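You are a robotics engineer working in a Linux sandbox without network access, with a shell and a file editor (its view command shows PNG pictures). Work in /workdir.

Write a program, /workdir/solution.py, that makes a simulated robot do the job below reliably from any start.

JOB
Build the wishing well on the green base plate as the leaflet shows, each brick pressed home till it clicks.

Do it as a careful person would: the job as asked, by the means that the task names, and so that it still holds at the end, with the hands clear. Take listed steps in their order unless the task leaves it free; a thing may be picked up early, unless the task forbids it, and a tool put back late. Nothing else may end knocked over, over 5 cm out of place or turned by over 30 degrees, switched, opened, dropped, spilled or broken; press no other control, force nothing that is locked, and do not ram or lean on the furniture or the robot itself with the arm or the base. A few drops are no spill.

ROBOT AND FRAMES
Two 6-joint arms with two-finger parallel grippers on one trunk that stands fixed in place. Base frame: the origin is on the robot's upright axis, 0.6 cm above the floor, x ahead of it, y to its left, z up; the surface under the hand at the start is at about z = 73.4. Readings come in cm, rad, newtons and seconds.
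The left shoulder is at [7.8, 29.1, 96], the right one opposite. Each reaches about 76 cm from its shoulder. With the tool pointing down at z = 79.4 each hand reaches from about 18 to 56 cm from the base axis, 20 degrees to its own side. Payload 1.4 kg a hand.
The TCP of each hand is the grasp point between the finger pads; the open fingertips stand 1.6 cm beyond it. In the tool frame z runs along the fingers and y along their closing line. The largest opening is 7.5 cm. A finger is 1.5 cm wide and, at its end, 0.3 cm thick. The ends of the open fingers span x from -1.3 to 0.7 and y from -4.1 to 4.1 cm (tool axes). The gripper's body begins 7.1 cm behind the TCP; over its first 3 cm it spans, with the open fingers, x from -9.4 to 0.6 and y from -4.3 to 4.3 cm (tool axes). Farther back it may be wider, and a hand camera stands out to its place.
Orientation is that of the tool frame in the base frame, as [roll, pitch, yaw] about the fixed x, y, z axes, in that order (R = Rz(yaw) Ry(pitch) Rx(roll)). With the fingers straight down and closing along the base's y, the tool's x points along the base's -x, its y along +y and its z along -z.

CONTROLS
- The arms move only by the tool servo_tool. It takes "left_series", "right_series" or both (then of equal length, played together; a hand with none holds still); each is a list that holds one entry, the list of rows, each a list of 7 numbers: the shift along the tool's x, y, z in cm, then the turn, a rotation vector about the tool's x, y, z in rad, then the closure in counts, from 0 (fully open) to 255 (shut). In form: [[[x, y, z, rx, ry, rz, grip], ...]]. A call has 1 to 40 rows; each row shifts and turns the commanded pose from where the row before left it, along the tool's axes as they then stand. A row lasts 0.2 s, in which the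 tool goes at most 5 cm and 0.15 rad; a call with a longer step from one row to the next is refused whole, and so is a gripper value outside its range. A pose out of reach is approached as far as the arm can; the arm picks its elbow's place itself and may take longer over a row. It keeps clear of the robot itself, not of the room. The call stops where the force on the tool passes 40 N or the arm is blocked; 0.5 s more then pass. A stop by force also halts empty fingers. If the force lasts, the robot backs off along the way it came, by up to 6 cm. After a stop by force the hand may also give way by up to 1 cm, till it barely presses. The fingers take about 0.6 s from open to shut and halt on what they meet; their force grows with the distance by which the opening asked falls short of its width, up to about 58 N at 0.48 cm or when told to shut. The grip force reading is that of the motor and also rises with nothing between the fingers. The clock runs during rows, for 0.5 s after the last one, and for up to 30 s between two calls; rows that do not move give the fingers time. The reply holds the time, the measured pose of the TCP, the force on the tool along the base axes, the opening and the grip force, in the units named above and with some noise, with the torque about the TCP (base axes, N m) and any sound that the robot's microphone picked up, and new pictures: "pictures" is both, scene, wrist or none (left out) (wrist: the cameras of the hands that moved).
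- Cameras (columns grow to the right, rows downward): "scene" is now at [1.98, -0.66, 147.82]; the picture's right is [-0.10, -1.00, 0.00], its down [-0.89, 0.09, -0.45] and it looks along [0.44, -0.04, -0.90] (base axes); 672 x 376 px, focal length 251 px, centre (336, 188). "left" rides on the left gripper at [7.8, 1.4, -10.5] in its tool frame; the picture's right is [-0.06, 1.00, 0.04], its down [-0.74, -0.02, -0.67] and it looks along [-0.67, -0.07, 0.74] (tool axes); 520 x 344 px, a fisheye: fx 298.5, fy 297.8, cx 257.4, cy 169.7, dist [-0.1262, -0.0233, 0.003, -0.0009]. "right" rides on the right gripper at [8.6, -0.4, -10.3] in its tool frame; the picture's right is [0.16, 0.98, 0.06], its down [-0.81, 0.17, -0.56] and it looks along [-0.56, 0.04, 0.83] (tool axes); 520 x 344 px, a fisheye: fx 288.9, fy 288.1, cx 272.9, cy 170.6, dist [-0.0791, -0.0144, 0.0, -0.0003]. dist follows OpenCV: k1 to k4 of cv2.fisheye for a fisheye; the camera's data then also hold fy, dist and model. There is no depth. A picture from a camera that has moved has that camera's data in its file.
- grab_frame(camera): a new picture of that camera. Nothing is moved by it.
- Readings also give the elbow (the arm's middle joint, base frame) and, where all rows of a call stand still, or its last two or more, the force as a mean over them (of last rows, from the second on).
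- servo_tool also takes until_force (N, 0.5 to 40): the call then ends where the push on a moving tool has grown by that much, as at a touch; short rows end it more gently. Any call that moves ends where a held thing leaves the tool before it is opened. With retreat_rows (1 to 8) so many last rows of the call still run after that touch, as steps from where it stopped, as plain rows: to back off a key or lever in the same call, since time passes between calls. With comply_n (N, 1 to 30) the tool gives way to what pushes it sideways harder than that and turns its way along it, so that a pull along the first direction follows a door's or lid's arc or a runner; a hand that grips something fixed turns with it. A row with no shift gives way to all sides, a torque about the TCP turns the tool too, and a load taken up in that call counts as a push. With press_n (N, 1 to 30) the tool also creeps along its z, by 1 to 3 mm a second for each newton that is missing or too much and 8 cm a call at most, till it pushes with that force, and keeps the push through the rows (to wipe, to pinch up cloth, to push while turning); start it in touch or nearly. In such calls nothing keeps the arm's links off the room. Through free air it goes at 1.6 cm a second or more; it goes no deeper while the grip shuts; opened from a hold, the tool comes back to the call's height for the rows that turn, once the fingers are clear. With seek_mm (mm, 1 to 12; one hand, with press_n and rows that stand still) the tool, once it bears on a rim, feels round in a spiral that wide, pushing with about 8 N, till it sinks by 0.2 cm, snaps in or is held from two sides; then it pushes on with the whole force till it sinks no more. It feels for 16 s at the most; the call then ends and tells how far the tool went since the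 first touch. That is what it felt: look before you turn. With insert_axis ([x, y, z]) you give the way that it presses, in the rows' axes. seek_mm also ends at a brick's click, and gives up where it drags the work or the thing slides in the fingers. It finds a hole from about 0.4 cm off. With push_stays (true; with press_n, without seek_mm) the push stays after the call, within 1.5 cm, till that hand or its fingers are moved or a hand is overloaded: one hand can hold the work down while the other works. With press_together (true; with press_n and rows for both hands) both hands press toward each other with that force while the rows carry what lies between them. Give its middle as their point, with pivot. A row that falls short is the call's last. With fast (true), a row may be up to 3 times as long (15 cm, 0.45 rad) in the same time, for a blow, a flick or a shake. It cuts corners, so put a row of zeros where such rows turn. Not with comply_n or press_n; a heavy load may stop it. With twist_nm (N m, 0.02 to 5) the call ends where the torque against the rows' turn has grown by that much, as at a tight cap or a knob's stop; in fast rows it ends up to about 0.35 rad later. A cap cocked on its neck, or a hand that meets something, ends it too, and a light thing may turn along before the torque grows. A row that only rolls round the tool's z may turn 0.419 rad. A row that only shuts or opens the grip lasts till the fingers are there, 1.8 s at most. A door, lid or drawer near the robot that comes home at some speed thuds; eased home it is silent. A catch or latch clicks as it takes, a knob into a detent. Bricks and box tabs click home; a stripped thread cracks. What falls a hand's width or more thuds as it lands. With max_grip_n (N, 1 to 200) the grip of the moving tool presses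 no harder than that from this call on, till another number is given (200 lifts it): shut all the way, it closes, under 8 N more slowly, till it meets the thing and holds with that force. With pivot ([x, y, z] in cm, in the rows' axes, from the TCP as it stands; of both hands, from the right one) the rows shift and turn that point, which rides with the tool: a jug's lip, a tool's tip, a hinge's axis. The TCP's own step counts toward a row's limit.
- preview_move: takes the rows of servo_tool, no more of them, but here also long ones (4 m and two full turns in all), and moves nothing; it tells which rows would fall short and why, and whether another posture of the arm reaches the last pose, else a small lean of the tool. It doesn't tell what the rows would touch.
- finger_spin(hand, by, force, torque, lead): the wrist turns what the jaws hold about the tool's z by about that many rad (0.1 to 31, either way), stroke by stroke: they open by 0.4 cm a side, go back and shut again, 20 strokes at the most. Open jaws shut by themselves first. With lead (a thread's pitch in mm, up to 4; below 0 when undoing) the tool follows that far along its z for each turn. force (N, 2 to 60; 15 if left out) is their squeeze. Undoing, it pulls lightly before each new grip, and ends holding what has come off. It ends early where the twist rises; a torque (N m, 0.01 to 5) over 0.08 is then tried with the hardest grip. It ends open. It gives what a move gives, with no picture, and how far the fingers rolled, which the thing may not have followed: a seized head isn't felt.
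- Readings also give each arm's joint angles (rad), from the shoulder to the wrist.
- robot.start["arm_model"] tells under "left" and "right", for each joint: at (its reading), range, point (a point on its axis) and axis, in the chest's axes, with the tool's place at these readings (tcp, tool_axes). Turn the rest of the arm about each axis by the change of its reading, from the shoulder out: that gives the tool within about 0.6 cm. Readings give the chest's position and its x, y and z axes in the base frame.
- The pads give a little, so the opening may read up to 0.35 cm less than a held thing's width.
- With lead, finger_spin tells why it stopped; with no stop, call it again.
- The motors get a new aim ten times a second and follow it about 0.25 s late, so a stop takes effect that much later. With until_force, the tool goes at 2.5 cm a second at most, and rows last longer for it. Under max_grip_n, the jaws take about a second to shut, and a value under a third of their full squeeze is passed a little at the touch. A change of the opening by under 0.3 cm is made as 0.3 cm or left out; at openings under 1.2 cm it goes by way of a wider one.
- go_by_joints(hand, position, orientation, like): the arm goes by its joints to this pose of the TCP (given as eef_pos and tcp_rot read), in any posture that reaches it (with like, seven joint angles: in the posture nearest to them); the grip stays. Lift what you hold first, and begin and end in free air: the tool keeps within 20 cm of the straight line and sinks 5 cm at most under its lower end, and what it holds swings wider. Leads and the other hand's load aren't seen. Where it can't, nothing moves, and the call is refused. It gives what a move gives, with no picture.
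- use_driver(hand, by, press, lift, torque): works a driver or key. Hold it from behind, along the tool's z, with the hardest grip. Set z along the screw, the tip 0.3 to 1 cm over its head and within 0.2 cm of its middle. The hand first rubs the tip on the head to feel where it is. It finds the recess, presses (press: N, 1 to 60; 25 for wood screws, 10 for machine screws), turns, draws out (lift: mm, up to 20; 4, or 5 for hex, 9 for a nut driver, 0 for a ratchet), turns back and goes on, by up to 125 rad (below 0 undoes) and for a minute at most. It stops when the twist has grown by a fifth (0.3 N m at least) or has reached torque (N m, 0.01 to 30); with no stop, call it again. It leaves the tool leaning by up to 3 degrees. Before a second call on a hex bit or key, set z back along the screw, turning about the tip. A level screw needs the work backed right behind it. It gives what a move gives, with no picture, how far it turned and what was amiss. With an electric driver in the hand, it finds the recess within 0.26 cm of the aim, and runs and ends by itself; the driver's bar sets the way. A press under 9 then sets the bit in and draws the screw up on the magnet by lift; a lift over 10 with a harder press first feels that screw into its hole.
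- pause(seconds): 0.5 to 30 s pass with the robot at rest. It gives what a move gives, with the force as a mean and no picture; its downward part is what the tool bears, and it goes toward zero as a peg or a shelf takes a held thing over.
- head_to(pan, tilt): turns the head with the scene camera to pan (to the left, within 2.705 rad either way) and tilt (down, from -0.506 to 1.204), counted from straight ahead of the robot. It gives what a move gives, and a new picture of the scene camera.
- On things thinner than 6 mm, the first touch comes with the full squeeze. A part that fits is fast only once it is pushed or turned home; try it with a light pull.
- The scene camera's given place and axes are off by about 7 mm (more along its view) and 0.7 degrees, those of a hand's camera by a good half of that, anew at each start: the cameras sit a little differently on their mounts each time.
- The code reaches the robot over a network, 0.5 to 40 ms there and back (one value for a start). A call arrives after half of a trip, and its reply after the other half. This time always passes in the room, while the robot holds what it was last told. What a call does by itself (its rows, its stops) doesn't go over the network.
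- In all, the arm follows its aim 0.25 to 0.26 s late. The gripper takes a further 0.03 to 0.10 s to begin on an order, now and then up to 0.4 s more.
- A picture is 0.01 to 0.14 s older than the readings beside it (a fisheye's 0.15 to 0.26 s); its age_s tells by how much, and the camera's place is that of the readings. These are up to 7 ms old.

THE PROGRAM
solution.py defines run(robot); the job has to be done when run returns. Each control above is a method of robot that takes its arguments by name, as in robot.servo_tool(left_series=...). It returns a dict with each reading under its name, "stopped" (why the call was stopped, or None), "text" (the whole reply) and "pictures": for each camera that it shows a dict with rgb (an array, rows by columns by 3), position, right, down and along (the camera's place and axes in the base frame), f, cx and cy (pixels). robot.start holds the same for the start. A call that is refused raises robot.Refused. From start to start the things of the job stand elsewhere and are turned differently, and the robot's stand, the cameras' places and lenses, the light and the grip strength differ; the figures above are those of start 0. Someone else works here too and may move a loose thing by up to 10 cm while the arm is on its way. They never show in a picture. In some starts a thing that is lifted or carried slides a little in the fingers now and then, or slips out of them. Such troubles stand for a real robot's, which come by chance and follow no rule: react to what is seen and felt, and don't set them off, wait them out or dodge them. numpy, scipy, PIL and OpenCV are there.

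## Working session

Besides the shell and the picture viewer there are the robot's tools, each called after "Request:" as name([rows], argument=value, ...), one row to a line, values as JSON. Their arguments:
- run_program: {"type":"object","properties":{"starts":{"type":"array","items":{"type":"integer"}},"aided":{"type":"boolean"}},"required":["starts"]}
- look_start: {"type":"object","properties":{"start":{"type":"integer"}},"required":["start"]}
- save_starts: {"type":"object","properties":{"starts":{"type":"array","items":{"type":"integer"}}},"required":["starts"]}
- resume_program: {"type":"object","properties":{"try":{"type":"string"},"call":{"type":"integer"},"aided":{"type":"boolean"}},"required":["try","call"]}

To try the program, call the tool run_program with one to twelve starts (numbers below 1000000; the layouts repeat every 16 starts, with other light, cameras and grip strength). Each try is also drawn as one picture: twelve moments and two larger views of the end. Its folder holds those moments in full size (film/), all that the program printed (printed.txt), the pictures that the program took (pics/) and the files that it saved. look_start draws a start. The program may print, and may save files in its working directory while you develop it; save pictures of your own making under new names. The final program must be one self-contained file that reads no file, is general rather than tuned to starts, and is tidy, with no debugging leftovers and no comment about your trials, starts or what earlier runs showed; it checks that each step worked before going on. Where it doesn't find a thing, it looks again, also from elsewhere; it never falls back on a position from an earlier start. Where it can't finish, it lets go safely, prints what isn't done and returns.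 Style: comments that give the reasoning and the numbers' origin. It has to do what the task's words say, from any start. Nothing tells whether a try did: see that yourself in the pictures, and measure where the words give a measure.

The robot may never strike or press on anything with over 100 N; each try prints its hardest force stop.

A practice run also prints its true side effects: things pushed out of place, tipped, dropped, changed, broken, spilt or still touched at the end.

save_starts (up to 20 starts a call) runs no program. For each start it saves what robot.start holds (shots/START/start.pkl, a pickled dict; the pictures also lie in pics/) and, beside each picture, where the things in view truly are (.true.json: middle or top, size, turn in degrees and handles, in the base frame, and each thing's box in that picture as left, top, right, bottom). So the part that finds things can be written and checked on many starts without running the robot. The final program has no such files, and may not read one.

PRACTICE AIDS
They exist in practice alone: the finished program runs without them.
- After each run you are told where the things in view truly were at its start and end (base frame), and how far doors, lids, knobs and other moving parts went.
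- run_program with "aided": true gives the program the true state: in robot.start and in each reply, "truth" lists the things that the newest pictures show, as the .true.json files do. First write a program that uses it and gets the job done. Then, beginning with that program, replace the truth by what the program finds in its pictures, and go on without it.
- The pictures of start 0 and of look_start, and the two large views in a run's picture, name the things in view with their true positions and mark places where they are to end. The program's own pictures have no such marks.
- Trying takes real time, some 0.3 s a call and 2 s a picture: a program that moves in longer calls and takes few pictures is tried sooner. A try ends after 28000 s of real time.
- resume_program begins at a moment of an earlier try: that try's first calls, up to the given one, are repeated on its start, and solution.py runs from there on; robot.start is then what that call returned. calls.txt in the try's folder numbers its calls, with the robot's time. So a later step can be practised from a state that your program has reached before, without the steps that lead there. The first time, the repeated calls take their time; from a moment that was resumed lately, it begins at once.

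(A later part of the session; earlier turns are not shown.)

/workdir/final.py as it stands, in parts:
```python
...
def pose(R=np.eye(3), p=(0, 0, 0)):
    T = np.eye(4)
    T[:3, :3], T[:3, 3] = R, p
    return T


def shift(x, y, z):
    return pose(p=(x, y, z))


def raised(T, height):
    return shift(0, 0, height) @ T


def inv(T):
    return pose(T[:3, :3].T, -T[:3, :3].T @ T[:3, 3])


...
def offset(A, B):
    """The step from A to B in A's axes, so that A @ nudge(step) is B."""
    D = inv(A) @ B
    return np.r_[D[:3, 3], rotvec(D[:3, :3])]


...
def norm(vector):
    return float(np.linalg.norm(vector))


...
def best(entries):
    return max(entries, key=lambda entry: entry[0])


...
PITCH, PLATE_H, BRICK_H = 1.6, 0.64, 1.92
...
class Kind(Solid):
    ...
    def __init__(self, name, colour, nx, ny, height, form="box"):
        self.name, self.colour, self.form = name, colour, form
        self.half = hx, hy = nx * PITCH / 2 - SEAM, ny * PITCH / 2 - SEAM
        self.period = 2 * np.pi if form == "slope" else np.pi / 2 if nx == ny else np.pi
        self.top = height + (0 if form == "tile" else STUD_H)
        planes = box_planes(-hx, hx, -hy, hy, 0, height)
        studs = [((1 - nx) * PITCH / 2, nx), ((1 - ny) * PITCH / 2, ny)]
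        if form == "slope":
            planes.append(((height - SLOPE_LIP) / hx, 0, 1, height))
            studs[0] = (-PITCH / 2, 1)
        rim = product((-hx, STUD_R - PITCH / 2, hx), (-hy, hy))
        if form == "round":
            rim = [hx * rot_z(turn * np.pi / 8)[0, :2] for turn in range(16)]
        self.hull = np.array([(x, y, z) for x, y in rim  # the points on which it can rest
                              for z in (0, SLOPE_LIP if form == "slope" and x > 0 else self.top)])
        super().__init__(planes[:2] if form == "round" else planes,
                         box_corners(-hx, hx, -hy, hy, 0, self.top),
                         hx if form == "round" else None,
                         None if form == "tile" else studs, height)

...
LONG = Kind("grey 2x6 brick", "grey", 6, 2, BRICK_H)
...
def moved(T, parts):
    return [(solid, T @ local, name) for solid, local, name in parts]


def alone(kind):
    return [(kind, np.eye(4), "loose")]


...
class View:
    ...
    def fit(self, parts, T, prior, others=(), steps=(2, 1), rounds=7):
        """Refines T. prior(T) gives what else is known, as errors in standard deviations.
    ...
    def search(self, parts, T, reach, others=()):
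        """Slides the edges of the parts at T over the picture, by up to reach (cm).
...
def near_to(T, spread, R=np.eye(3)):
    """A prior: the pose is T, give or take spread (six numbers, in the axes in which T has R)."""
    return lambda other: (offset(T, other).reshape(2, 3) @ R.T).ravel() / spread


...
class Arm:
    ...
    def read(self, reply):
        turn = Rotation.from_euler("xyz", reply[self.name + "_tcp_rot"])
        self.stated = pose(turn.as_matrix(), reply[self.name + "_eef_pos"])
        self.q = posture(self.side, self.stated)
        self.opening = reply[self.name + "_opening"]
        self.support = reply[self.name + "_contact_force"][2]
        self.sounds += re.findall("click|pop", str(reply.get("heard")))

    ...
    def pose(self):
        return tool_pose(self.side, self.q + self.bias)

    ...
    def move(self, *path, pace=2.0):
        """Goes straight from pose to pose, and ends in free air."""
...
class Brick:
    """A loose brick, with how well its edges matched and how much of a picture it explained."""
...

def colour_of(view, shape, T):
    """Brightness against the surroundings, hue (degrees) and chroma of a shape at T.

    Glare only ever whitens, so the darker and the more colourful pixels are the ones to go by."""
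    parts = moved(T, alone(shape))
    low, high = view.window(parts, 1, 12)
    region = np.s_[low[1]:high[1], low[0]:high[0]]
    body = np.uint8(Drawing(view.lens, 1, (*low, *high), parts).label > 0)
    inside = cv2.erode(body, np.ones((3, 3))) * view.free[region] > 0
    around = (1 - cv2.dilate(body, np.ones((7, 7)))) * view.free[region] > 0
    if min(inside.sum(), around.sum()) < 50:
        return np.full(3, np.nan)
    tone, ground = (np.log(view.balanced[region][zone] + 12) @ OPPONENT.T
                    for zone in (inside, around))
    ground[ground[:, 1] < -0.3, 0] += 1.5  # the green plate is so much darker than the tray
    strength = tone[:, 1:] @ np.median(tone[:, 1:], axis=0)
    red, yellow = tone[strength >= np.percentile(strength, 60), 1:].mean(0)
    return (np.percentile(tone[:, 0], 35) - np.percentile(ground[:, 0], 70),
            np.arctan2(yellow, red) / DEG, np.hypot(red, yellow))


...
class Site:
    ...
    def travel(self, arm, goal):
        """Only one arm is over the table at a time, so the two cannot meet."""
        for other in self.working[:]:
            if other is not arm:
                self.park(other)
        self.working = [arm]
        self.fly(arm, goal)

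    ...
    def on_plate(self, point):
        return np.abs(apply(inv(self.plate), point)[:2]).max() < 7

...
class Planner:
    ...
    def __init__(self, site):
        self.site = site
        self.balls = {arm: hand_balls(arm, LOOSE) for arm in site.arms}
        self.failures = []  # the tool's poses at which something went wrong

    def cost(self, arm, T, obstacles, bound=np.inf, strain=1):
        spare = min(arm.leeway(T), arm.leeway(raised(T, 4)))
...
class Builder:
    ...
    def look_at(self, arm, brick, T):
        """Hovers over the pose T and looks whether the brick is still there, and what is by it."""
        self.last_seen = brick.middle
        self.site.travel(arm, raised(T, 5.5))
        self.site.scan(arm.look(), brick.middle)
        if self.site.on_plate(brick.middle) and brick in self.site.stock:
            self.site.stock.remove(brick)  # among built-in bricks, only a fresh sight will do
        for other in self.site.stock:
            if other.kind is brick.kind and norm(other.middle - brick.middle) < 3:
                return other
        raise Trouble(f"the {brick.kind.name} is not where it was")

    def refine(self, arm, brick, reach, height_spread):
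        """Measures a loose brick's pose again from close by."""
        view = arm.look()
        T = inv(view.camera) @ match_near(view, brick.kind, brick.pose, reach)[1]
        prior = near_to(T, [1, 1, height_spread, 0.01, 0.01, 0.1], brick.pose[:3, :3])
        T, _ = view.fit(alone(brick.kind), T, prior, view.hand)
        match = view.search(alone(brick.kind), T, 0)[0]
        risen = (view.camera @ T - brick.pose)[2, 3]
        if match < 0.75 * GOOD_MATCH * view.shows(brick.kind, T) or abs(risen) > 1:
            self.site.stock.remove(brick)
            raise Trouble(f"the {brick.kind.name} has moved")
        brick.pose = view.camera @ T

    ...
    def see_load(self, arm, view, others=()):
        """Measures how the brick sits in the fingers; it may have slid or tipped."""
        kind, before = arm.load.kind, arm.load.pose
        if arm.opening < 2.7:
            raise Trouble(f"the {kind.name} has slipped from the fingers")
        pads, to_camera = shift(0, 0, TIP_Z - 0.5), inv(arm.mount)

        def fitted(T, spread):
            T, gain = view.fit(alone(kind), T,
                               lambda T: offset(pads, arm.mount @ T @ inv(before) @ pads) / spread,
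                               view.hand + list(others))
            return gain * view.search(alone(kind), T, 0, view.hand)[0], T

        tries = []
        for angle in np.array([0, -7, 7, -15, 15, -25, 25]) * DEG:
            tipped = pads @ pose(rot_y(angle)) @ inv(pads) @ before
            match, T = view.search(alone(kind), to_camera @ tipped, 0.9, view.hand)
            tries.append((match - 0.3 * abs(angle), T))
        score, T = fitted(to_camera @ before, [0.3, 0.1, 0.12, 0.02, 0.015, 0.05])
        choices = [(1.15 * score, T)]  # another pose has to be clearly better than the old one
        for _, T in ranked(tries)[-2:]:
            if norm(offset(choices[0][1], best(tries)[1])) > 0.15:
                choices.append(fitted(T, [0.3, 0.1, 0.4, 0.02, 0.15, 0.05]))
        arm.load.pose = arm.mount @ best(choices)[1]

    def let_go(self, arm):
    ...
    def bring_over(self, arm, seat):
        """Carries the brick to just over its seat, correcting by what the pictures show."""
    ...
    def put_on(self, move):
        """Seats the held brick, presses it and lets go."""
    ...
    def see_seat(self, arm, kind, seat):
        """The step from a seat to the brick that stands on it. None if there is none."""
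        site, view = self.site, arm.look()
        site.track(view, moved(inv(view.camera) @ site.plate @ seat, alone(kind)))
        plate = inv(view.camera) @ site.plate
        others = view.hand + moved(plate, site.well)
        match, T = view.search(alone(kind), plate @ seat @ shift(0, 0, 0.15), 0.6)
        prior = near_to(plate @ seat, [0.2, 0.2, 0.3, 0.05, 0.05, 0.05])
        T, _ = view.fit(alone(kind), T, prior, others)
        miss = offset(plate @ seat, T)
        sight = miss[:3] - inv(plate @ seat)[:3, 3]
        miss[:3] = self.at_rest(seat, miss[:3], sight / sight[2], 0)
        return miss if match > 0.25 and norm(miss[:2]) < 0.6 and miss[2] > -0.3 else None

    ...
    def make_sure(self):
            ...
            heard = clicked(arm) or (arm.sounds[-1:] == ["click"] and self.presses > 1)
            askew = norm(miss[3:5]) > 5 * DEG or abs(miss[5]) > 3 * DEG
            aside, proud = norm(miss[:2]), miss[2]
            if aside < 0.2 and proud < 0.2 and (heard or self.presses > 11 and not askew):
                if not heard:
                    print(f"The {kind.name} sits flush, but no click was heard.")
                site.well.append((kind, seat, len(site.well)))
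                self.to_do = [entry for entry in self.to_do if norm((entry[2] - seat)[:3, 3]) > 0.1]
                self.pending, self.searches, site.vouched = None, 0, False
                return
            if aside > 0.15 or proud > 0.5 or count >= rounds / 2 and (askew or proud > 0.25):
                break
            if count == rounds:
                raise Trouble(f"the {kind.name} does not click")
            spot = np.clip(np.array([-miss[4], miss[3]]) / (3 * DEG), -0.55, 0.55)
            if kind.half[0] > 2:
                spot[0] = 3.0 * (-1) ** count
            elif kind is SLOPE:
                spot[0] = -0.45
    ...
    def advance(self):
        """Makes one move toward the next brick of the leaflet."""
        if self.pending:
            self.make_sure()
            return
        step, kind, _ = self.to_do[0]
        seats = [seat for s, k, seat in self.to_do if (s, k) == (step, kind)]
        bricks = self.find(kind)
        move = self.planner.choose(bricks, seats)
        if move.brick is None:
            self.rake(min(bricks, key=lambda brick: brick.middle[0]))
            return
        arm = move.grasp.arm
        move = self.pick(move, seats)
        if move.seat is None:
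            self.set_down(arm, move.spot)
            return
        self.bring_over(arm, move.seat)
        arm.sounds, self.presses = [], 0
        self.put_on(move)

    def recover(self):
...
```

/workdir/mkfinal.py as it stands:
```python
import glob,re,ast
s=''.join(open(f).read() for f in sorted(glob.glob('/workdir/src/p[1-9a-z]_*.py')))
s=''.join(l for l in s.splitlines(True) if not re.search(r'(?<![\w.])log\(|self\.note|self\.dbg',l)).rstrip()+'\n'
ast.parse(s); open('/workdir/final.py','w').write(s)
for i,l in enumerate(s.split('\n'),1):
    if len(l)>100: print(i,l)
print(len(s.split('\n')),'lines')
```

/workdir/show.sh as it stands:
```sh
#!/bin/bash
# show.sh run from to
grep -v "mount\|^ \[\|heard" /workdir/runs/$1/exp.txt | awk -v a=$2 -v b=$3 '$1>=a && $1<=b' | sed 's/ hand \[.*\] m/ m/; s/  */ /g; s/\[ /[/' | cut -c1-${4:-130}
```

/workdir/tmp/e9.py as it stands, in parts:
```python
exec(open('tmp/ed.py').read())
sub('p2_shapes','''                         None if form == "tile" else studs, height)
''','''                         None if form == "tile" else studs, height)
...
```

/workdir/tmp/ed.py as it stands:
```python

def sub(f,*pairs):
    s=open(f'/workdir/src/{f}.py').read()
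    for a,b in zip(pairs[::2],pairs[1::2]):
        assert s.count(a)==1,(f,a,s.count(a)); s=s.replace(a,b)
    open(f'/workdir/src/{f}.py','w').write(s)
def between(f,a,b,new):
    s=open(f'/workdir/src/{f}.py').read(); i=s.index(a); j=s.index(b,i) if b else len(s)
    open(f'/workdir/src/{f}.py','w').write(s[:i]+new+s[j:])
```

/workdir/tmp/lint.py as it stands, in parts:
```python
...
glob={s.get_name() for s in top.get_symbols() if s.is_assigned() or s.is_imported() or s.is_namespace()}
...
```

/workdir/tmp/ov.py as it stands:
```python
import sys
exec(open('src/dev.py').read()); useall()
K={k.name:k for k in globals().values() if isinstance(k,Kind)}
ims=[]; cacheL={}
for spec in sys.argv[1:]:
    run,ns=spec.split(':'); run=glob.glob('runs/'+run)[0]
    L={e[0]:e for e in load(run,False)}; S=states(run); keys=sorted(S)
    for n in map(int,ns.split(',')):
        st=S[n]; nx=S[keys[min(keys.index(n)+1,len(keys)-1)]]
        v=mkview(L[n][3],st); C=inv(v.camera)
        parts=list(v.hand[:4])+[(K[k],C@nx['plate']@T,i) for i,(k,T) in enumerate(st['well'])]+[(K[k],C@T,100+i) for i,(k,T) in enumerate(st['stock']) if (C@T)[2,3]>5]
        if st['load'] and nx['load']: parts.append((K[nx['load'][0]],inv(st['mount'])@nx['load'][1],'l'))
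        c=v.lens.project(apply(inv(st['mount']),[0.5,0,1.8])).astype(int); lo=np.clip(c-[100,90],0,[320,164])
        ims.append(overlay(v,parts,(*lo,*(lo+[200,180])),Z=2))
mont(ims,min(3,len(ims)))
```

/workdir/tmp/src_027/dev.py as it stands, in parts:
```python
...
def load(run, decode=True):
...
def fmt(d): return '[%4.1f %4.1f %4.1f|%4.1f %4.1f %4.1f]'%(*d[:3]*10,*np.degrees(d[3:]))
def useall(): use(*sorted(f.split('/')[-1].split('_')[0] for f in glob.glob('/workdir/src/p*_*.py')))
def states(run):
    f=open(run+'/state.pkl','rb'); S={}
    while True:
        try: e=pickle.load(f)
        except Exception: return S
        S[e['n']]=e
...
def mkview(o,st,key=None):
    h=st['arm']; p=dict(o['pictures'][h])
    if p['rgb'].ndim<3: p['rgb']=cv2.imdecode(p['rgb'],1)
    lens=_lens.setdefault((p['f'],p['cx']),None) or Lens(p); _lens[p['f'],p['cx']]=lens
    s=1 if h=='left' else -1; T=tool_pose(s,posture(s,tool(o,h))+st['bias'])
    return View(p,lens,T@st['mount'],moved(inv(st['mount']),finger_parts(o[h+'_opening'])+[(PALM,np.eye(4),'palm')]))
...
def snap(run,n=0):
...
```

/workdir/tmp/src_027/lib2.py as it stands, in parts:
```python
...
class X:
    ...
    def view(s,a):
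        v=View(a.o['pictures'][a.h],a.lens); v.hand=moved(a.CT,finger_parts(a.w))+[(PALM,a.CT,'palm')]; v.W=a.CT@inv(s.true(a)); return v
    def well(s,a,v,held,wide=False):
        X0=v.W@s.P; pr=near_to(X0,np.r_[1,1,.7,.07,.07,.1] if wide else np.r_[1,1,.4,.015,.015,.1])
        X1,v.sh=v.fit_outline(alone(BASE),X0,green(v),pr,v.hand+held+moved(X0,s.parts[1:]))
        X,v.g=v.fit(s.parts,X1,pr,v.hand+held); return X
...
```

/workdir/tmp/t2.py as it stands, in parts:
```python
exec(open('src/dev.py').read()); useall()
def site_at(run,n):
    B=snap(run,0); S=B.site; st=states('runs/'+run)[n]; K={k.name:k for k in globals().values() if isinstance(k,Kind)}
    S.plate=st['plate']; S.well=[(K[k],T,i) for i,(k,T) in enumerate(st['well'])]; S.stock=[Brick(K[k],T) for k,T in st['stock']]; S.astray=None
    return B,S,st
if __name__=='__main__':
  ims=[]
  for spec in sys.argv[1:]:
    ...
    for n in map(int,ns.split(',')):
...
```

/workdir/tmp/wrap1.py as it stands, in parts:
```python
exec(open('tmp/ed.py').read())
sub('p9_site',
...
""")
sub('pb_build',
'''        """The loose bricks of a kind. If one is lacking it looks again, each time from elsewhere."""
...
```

```bash
cd /workdir && cp -r src tmp/src_028 && grep -n "half\[0\] > 2" src/p*.py && python - <<'EOF'
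exec(open('tmp/ed.py').read())
import re,glob
for f in glob.glob('src/p*_*.py'):
    s=open(f).read(); s2=re.sub(r'(kind|shape)\.half\[0\] > 2',r'\1.long',s)
    if s2!=s: open(f,'w').write(s2)
sub('p2_shapes',"        self.name, self.colour, self.form = name, colour, form\n","        self.name, self.colour, self.form, self.long = name, colour, form, nx > ny\n")
sub('p7_find','''def colour_of(view, shape, T):''','''def right_row(view, kind, T, others=()):
    """A long brick's studs also match when they are a row off. So those poses compete with the
    fitted one, T (camera's frame); a wrong one scores about half as much as the right one."""
    if not kind.long:
        return T
    rivals = []
    for rows in (0, -1, 1):
        start = T @ shift(rows * PITCH, 0, 0)
        prior = near_to(start, [0.3, 0.3, 0.2, 0.02, 0.02, 0.05])
        other, gain = view.fit(alone(kind), start, prior, view.hand + list(others))
        score = gain * view.search(alone(kind), other, 0, view.hand)[0]
        rivals.append((score, other) if rows else (1.15 * score, T))
    return best(rivals)[1]


def colour_of(view, shape, T):''')
sub('pb_build',
"""        self.site.travel(arm, raised(T, 5.5))
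""","""        back = 2.2 * brick.kind.long * T[:2, 0]  # else its near end would be outside the picture
        self.site.travel(arm, shift(*back, 5.5) @ T)
""",
"""        T, _ = view.fit(alone(brick.kind), T, prior, view.hand)
""","""        T = right_row(view, brick.kind, view.fit(alone(brick.kind), T, prior, view.hand)[0])
""",
"""        arm.load.pose = arm.mount @ best(choices)[1]
""","""        arm.load.pose = arm.mount @ right_row(view, kind, best(choices)[1], others)
""",
"""        others = view.hand + moved(plate, site.well)
""","""        well = moved(plate, site.well)
""",
"""        T, _ = view.fit(alone(kind), T, prior, others)
""","""        T = right_row(view, kind, view.fit(alone(kind), T, prior, view.hand + well)[0], well)
""")
EOF
python mkfinal.py; python tmp/lint.py final.py | grep -v "'side'"; sh show.sh 028_start75 540 612 140;  sh show.sh 028_start76 433 470 200; grep "^4[3-6]" runs/028_start76/exp.txt | grep miss
```

```text
src/p7_find.py:132:    reach, step = (4.5, 9 * DEG) if shape.half[0] > 2 else (2.2, 22.5 * DEG)
src/p8_plan.py:35:    (hx, hy), count = kind.half, 7 if kind.half[0] > 2 else 3
src/pa_choose.py:49:    count = 16 if kind.form == "round" else 2 if kind.half[0] > 2 else 4
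src/pb_build.py:381:        rounds = 6 if kind.half[0] > 2 else 4
src/pb_build.py:409:            if kind.half[0] > 2:
2227 lines
UNDEFINED .Brick.top self
unused global run
unused attrs set()
self attrs undefined set()
541 refine [0.4 -0.4 -0.1|-0.7 0.3 -0.1] 0.59
545 down 0.76 F 1.1 False
546 refine [0.0 0.4 0.3| 0.6 0.5 0.5] 0.62
549 shut [0.6 0.0 0.9| 0.0 0.0 -0.0] 3.05
551 load [-0.3 0.0 0.1| 0.9 1.0 -0.3] m0.59
553 miss [-3.1 -2.0 24.8| 0.4 0.3 -0.9] m0.52
555 miss [0.9 -1.3 11.0|-0.2 0.6 0.1] m0.48
560 miss [1.9 0.9 4.1| 0.1 -0.5 -0.3] m0.55
560 rests [1.8 0.9 4.2]
562 slide 0 0.8 [-4.1 -0. -0.3]
564 miss [-0.8 0.6 3.2|-0.5 0.6 0.5] m0.56
564 rests [-0.6 0.2 2.7]
567 press 23 [] [-2.2 0.2 -4. ]
573 check [-3.9 -1.4 -12.1|-5.1 2.3 -4.7] rawz -12.1 m0.36 []
573 TROUBLE the pink round brick is not on its seat
574 STEP 6 pink round brick t=906 cost 0.0 [37.73 3.29 79.45]
576 hover [('pink round brick', 0.8, 22, array([-0.7, -1.1, -0.1]))]
576 grasp right 10 0 cost 0.2 seat
578 refine [1.9 0.2 -3.4|-0.3 -2.2 0.0] 0.60
584 down 1.13 F 2.7 False
585 refine [-0.5 1.9 -0.7|-0.8 -0.5 -0.2] 0.53
588 shut [0.1 0.0 0.2| 0.0 -0.0 0.0] 3.1
590 load [0.5 -0.0 -1.0| 0.1 0.0 0.1] m0.58
592 miss [2.8 -1.3 22.9| 0.7 0.3 -0.0] m0.52
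594 miss [0.6 0.3 10.7|-0.1 -0.1 0.1] m0.45
598 miss [0.4 0.7 2.1| 0.2 0.0 0.3] m0.46
598 rests [0. 0.3 2.7]
600 slide 0 0.8 [0.8 -2.2 0.3]
602 miss [0.4 0.7 2.1| 0.1 -0.0 0.2] m0.47
602 rests [0. 0.2 2.7]
605 press 23 [] [-2.2 0.8 -7.1]
610 check [-0.1 0.0 0.0| 0.6 -0.2 0.4] rawz 0.4 m0.59 ['click']
610 STEP 6 pink round brick t=951 cost 0.0 [33.34 25.67 74.21]
434 check [-0.2 0.1 0.3|-1.0 -0.3 0.4] rawz -0.1 m0.60 ['click']
434 STEP 6 pink round brick t=713 cost 0.0 [38.38 -23.47 74.68]
438 hover [('pink round brick', 0.72, 1, array([0.2, -0.1, 0.1])), ('purple slope', 0.71, 1, array([ 1.6, -6. , 0.1]))]
438 grasp right 10 0 cost 0.0 seat
440 refine [-0.6 0.2 0.4|-0.2 -0.3 0.4] 0.68
444 down 0.84 F 0.5 False
445 refine [-0.1 0.2 0.1|-0.1 -0.2 0.3] 0.58
449 shut [-0.3 -0.0 0.7|-0.0 -0.1 0.0] 3.07
451 load [-0.3 -0.1 0.0| 0.3 0.8 0.2] m0.44
453 miss [-2.6 1.2 22.0| 0.0 0.6 -0.7] m0.31
455 miss [0.9 4.2 11.5|14.2 -0.4 1.9] m0.31 SLID
457 miss [0.9 -0.5 5.0|-13.0 0.7 -2.2] m0.44 SLID
459 miss [1.2 4.7 10.4|13.4 -0.7 3.5] m0.34 SLID
461 miss [-0.9 -6.3 7.1|-13.5 0.7 -2.9] m0.37 SLID
463 miss [1.1 5.0 11.4|13.4 -1.0 3.6] m0.34 SLID
463 TROUBLE the pink round brick does not come to rest over its seat
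470 set down [-0.5 -0.7 5.9|-0.3 0.1 -0.1]
453    miss [-2.6  1.2 22.0| 0.0  0.6 -0.7] hand [ 0.2 -0.2 -0.2|-0.1  0.1 -0.1] m0.31
455    miss [ 0.9  4.2 11.5|14.2 -0.4  1.9] hand [ 1.0 -0.2 -3.6|-0.9 14.2 -1.6] m0.31 SLID
457    miss [ 0.9 -0.5  5.0|-13.0  0.7 -2.2] hand [-1.0  0.2  2.3| 1.4 -14.0  2.0] m0.44 SLID
459    miss [ 1.2  4.7 10.4|13.4 -0.7  3.5] hand [ 0.7 -0.4 -2.6|-1.6 13.4 -2.6] m0.34 SLID
461    miss [-0.9 -6.3  7.1|-13.5  0.7 -2.9] hand [-1.9  0.4  2.9| 1.2 -13.7  2.6] m0.37 SLID
463    miss [ 1.1  5.0 11.4|13.4 -1.0  3.6] hand [ 1.3 -0.6 -3.4|-1.8 13.7 -2.9] m0.34 SLID
```

```bash
cd /workdir && python tmp/ov.py 028_start76:451,453,455,457,459 028_start75:564,573,576,585
```

```text
(no output)
```

View /workdir/tmp/m.png

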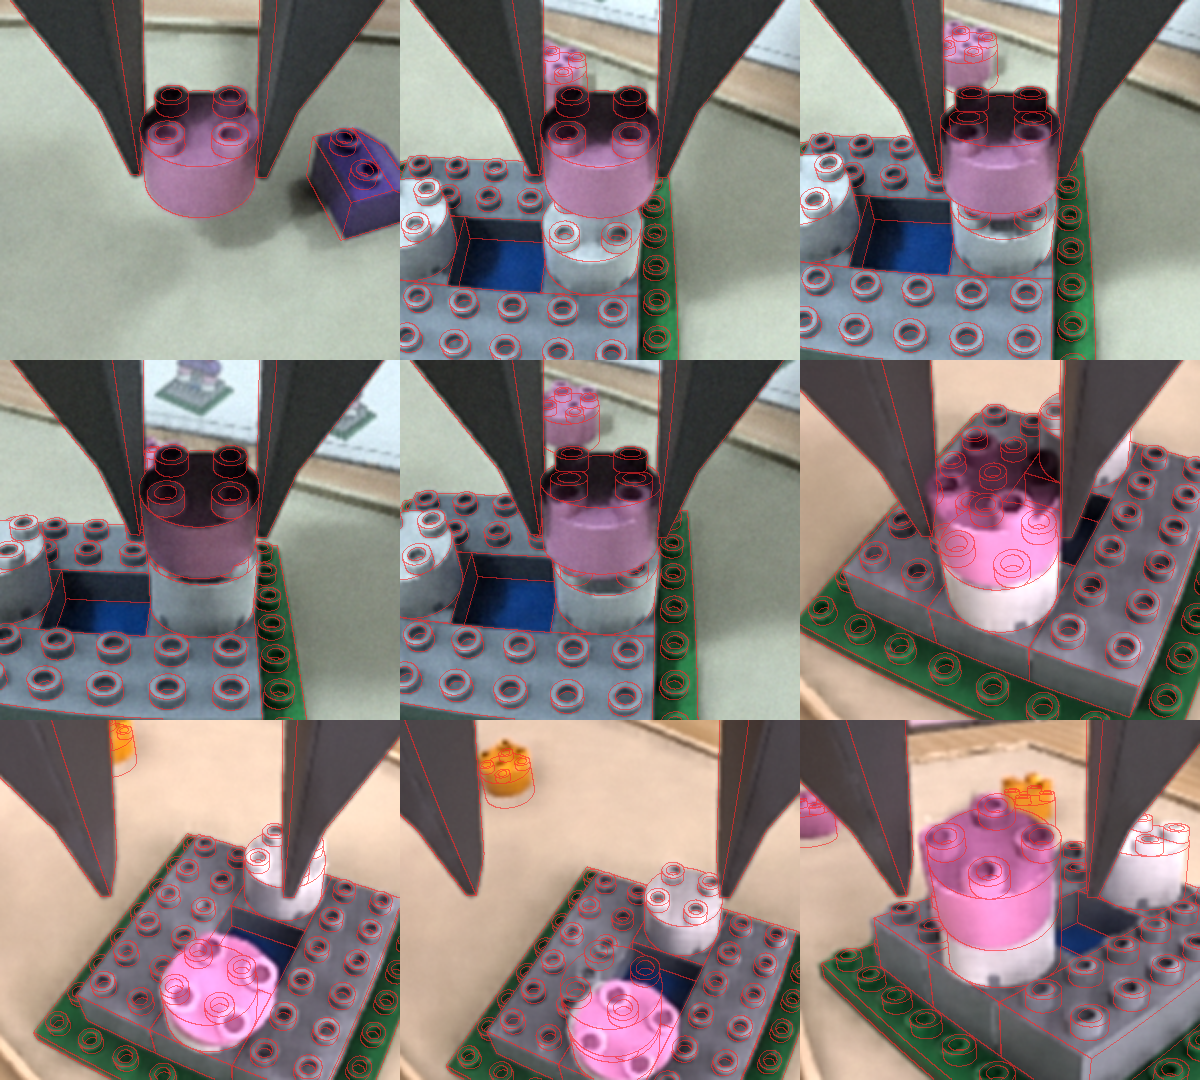

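```bash
cd /workdir && export OMP_NUM_THREADS=1 OPENBLAS_NUM_THREADS=1; grep SLID runs/02[78]_*/exp.txt | cut -c6-150; cat tmp/ld.py; timeout 500 python tmp/ld.py 028_start76 | cut -c1-200
```

```text
027_start36/exp.txt:743   load [-4.6 -0.2 -2.4| 0.2  0.1  0.3] m0.73 SLID
027_start36/exp.txt:855   load [-3.3 -0.1 -4.1|-0.1 -1.1  0.2] m0.59 SLID
027_start37/exp.txt:647   load [-2.2  0.1 -5.4|-0.9  0.7 -0.7] m0.53 SLID
028_start75/exp.txt:445    miss [ 0.9 -3.1 -1.5|-3.7 -3.5 -0.3] hand [-0.8 -0.3  5.0|-1.7 -4.5  0.8] m0.36 SLID
028_start76/exp.txt:455    miss [ 0.9  4.2 11.5|14.2 -0.4  1.9] hand [ 1.0 -0.2 -3.6|-0.9 14.2 -1.6] m0.31 SLID
028_start76/exp.txt:457    miss [ 0.9 -0.5  5.0|-13.0  0.7 -2.2] hand [-1.0  0.2  2.3| 1.4 -14.0  2.0] m0.44 SLID
028_start76/exp.txt:459    miss [ 1.2  4.7 10.4|13.4 -0.7  3.5] hand [ 0.7 -0.4 -2.6|-1.6 13.4 -2.6] m0.34 SLID
028_start76/exp.txt:461    miss [-0.9 -6.3  7.1|-13.5  0.7 -2.9] hand [-1.9  0.4  2.9| 1.2 -13.7  2.6] m0.37 SLID
028_start76/exp.txt:463    miss [ 1.1  5.0 11.4|13.4 -1.0  3.6] hand [ 1.3 -0.6 -3.4|-1.8 13.7 -2.9] m0.34 SLID
exec(open('tmp/t2.py').read().split("if __name__")[0])
import re
def log(*a): pass
K={k.name:k for k in globals().values() if isinstance(k,Kind)}
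for run in sys.argv[1:]:
    L={e[0]:e for e in load('runs/'+run,False)}; ST=states('runs/'+run); B=snap(run,0); S=B.site
    old={int(l.split()[0]):l.strip() for l in open(f'runs/{run}/exp.txt') if ' miss ' in l or ' load ' in l}
    ms=[];cnt=0;t=time.time()
    ns=sorted(ST)
    for n,nx in zip(ns,ns[1:]):
        st=ST[n]
        if not st['load'] or n not in old: continue
        arm=S.arms[st['arm']=='right']; arm.read(L[n][3]); arm.load=Brick(K[st['load'][0]],st['load'][1])
        v=mkview(L[n][3],st); well=[(K[k],T,i) for i,(k,T) in enumerate(st['well'])]
        try: B.see_load(arm,v,moved(inv(v.camera)@ST[nx]['plate'],well) if ' miss ' in old[n] else ())
        except Trouble as e: print(n,e); continue
        m=float(re.search(r'm(-?[\d.]+)',B.note)[1]); ms.append(m); cnt+=len(B.dbg)>1
        if 'SLID' in B.note or 'SLID' in old[n] or any(s>1.03 for s,_ in B.dbg[1:]): print(run[4:],n,st['load'][0][:8],B.note[-10:],*[x for d in B.dbg for x in d])
    print(run,len(ms),cnt,np.percentile(ms,[0,5,50,95,100]),'%.0fs'%(time.time()-t))
start76 386 white ro 0.3] m0.34 1.15 [-0.5  0.0  0.6| 0.4 -0.2  0.3] 1.06 [-0.6 -0.1  0.5|-0.1  0.4 -0.2] 1.04 [-0.8 -0.1  0.8| 0.3 -0.4  0.1]
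start76 453 pink rou 0.1] m0.31 1.15 [ 0.2 -0.2 -0.2|-0.1  0.1 -0.1] 1.01 [ 0.3 -0.2 -0.3|-0.0 -0.2  0.0] 1.1 [ 0.9 -0.7 -3.4|-1.8 13.3 -3.1]
start76 455 pink rou m0.31 SLID 1.15 [ 0.5  0.1 -0.5|-0.5 -0.1  0.5] 1.22 [ 1.0 -0.3 -3.6|-1.3 13.7 -2.0] 1.33 [ 1.0 -0.2 -3.6|-0.9 14.2 -1.6]
start76 457 pink rou m0.44 SLID 1.15 [ 0.1 -0.0 -0.0| 0.3 -1.9  0.2] 2.04 [-1.0  0.2  2.3| 1.4 -14.0  2.0] 1.93 [-1.1  0.2  2.3| 1.4 -14.0  1.9]
start76 459 pink rou m0.34 SLID 1.15 [-0.3  0.0  0.3|-0.8  0.2  0.4] 1.25 [ 0.8 -0.5 -2.7|-1.7 13.3 -2.8] 1.33 [ 0.7 -0.4 -2.6|-1.6 13.4 -2.6]
start76 461 pink rou m0.37 SLID 1.15 [-0.2  0.0  0.3|-0.9 -1.4 -0.1] 2.42 [-1.8  0.4  2.9| 1.2 -13.7  2.5] 2.43 [-1.9  0.4  2.9| 1.2 -13.7  2.6]
start76 463 pink rou m0.34 SLID 1.15 [ 0.2  0.0 -0.2|-0.1  0.5  1.0] 1.18 [ 1.2 -0.6 -3.4|-1.8 13.6 -2.9] 1.2 [ 1.3 -0.6 -3.4|-1.8 13.7 -2.9]
start76 536 pink rou 0.4] m0.36 1.15 [ 0.0  0.0 -0.1|-1.0  2.1 -0.4] 1.04 [ 0.3  0.0 -0.5|-1.1  2.9 -0.5] 0.7 [ 1.2 -0.1 -2.9|-1.5 10.5 -1.2]
start76 833 purple s 0.8] m0.34 1.15 [-1.1 -0.1 -0.6|-0.2  0.8 -0.8] 1.0 [-1.2  0.0 -0.5|-0.6  1.1 -1.0] 1.06 [-1.1 -0.1 -0.6|-0.2  1.1 -0.9]
028_start76 90 14 [0.24 0.31 0.48 0.69 0.82] 20s
```

```bash
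cd /workdir && python - <<'EOF'
exec(open('tmp/ed.py').read())
sub('pb_build',
"""            return gain * view.search(alone(kind), T, 0, view.hand)[0], T
""","""            # A hard shadow on its top can look like a tip, so a turn counts against a pose.
            doubt = 1 + 1.5 * norm(offset(before, arm.mount @ T)[3:])
            return gain * view.search(alone(kind), T, 0, view.hand)[0] / doubt, T
""",
"""        self.bring_over(arm, move.seat)
        arm.sounds, self.presses = [], 0
        self.put_on(move)
""","""        self.planner.failures.append(self.site.plate @ move.seat @ move.grasp.T)
        self.bring_over(arm, move.seat)
        arm.sounds, self.presses = [], 0
        self.put_on(move)
        self.planner.failures.pop()
""",
"""                self.pending, self.searches, site.vouched = None, 0, False
""","""                self.pending, self.searches, site.vouched = None, 0, False
                self.planner.forgive_seats()
""")
sub('pa_choose',
"""        self.failures = []  # the tool's poses at which something went wrong

""","""        # The tool's poses at which something went wrong. Each is entered before it is tried,
        # and taken out again if all goes well.
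        self.failures = []

    def forgive_seats(self):
        \"\"\"What went wrong in seating one brick says nothing about the next one.\"\"\"
        self.failures = [T for T in self.failures if not self.site.on_plate(T[:3, 3])]

""")
EOF
python mkfinal.py; python tmp/lint.py final.py | grep -v "'side'"; sh mk.sh
cat > tmp/rr.py <<'EOF'
exec(open('src/dev.py').read()); useall()
K={k.name:k for k in globals().values() if isinstance(k,Kind)}
run='028_start84'; L={e[0]:e for e in load('runs/'+run,False)}; ST=states('runs/'+run); B=snap(run,251); S=B.site; arm=S.arms[1]
def at(n):
    st=ST[n]; arm.read(L[n][3]); v=mkview(L[n][3],st); arm.look=lambda:v; S.plate=st['plate']; S.well=[(K[k],T,i) for i,(k,T) in enumerate(st['well'])]; return st,v
st,v=at(255); b=Brick(LONG,[T for k,T in st['stock'] if k==LONG.name][0]); S.stock.append(b); t=time.time(); B.refine(arm,b,2,.3); print(time.time()-t)
for n in (267,269,294):
    st,v=at(n); arm.load=Brick(LONG,st['load'][1]); B.see_load(arm,v,moved(inv(v.camera)@S.plate,S.well) if n>267 else ()); print(n,fmt(offset(st['load'][1],arm.load.pose)))
seat=ST[386]['well'][-1][1]
for n in (342,356,370,384): at(n); print(n,B.see_seat(arm,LONG,seat))
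seat=ST[386]['well'][-2][1]
for n in (169,183,194,218): at(n); print(n,B.see_seat(arm,LONG,seat))
B.planner.failures=[S.plate,np.eye(4)]; B.planner.forgive_seats(); print(len(B.planner.failures))
EOF
export OMP_NUM_THREADS=1 OPENBLAS_NUM_THREADS=1; (python tmp/rr.py > tmp/o1 2>&1 &  timeout 500 python tmp/ld.py 028_start76 027_start36 027_start37 028_start75| grep "SLID\|^02" | cut -c1-200; wait); cat tmp/o1
```

```text
2238 lines
UNDEFINED .Brick.top self
unused global run
unused attrs set()
self attrs undefined set()
start76 457 pink rou m0.44 SLID 1.15 [ 0.1 -0.0 -0.0| 0.3 -1.9  0.2] 1.56 [-1.0  0.2  2.3| 1.4 -14.0  2.0] 1.48 [-1.1  0.2  2.3| 1.4 -14.0  1.9]
start76 461 pink rou m0.37 SLID 1.15 [-0.2  0.0  0.3|-0.9 -1.4 -0.1] 1.85 [-1.8  0.4  2.9| 1.2 -13.7  2.5] 1.85 [-1.9  0.4  2.9| 1.2 -13.7  2.6]
028_start76 90 14 [0.23 0.27 0.48 0.69 0.82] 23s
start36 743 purple 2 m0.73 SLID 1.15 [-2.2 -0.1  1.4| 0.4 -1.8 -0.1] 9.29 [-4.6 -0.2 -2.4| 0.2  0.1  0.3] 9.25 [-4.6 -0.2 -2.4| 0.2  0.1  0.4]
start36 855 purple s m0.59 SLID 1.15 [ 0.8 -0.0 -2.7|-0.5 -1.7  0.1] 2.39 [-3.2 -0.1 -4.3|-0.3 -1.0  0.1] 2.41 [-3.3 -0.1 -4.1|-0.1 -1.1  0.2]
027_start36 96 16 [0.25 0.41 0.56 0.69 0.83] 23s
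start37 647 purple 2 m0.53 SLID 1.15 [-1.1 -0.2 -2.7|-0.7 -1.5  0.4] 3.34 [-2.2  0.1 -5.4|-0.9  0.7 -0.7] 3.33 [-2.2  0.1 -5.4|-0.9  0.7 -0.7]
027_start37 90 14 [0.22 0.36 0.55 0.74 0.81] 22s
start75 445 white ro m0.36 SLID 1.15 [-1.1 -1.0  2.8|-0.7  0.2 -1.9] 1.67 [-0.8 -0.3  5.0|-1.7 -4.5  0.8] 0.69 [-6.7  0.0  7.8| 0.9 10.9 -1.5]
028_start75 108 20 [0.21 0.34 0.51 0.62 0.89] 25s
  refine [16.1  0.2 -0.1| 0.6 -0.3  0.0] 0.65
0.6178743839263916
  load [15.1  0.1 -5.6|-0.3  0.1  0.5] m0.55
267 [16.1 -0.2  0.0|-0.4 -0.1 -0.4]
269 [16.1 -0.1  0.2|-0.6 -0.1  0.0]
294 [13.1  0.4  1.6| 0.2  3.8 -1.1]
   check [17.4  0.1  4.2| 0.1  0.5 -0.1] rawz 3.3 m0.53 []
342 None
   check [ 0.1  0.2  2.7|-0.1  2.4 -0.1] rawz 3.0 m0.56 []
356 [ 0.01  0.02  0.27 -0.    0.04 -0.  ]
   check [16.5  0.0  1.2| 0.5 -1.0 -0.0] rawz 1.2 m0.54 []
370 None
   check [16.4 -0.1  0.4| 0.0  0.2 -0.0] rawz 0.4 m0.57 []
384 None
   check [ 0.1 -0.3  3.0| 0.3 -0.2 -0.1] rawz 3.3 m0.69 []
169 [ 0.01 -0.03  0.3   0.01 -0.   -0.  ]
   well sure 1.04 jump 2.1
   check [-0.0 -0.5  2.1|-0.9  2.8 -0.0] rawz 2.7 m0.62 []
183 [-0.   -0.05  0.21 -0.02  0.05 -0.  ]
   check [-0.1 -0.3  1.2| 2.5 -0.2 -0.1] rawz 1.5 m0.60 []
194 [-0.01 -0.03  0.12  0.04 -0.   -0.  ]
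   check [-0.1 -0.5  0.0|-0.8  0.2 -0.0] rawz 0.6 m0.68 []
218 [-0.01 -0.05  0.   -0.01  0.   -0.  ]
1
```

```bash
cd /workdir && for r in runs/028_*; do echo -n "$r $(grep 'heard:' $r/exp.txt | grep -o click | wc -l)-$(grep 'heard:' $r/exp.txt | grep -o pop | wc -l)  "; done; echo; sed -n 80,86p runs/028_start64/calls.txt | cut -c1-250; df -h /workdir | tail -1; du -sh runs
```

```text
runs/028_start64 17-1  runs/028_start66 17-1  runs/028_start67 17-1  runs/028_start70 19-3  runs/028_start71 17-1  runs/028_start75 16-0  runs/028_start76 16-0  runs/028_start77 16-0  runs/028_start78 16-0  runs/028_start81 16-0  runs/028_start84 17-1  runs/028_start85 16-1  
80 207.1 s servo_tool
81 207.8 s servo_tool
82 209.1 s servo_tool
83 210.7 s servo_tool
84 211.6 s servo_tool
85 212.5 s servo_tool
86 213.4 s servo_tool
/dev/vda        252G  8.4G   73G  11% /
6.7G	runs
```

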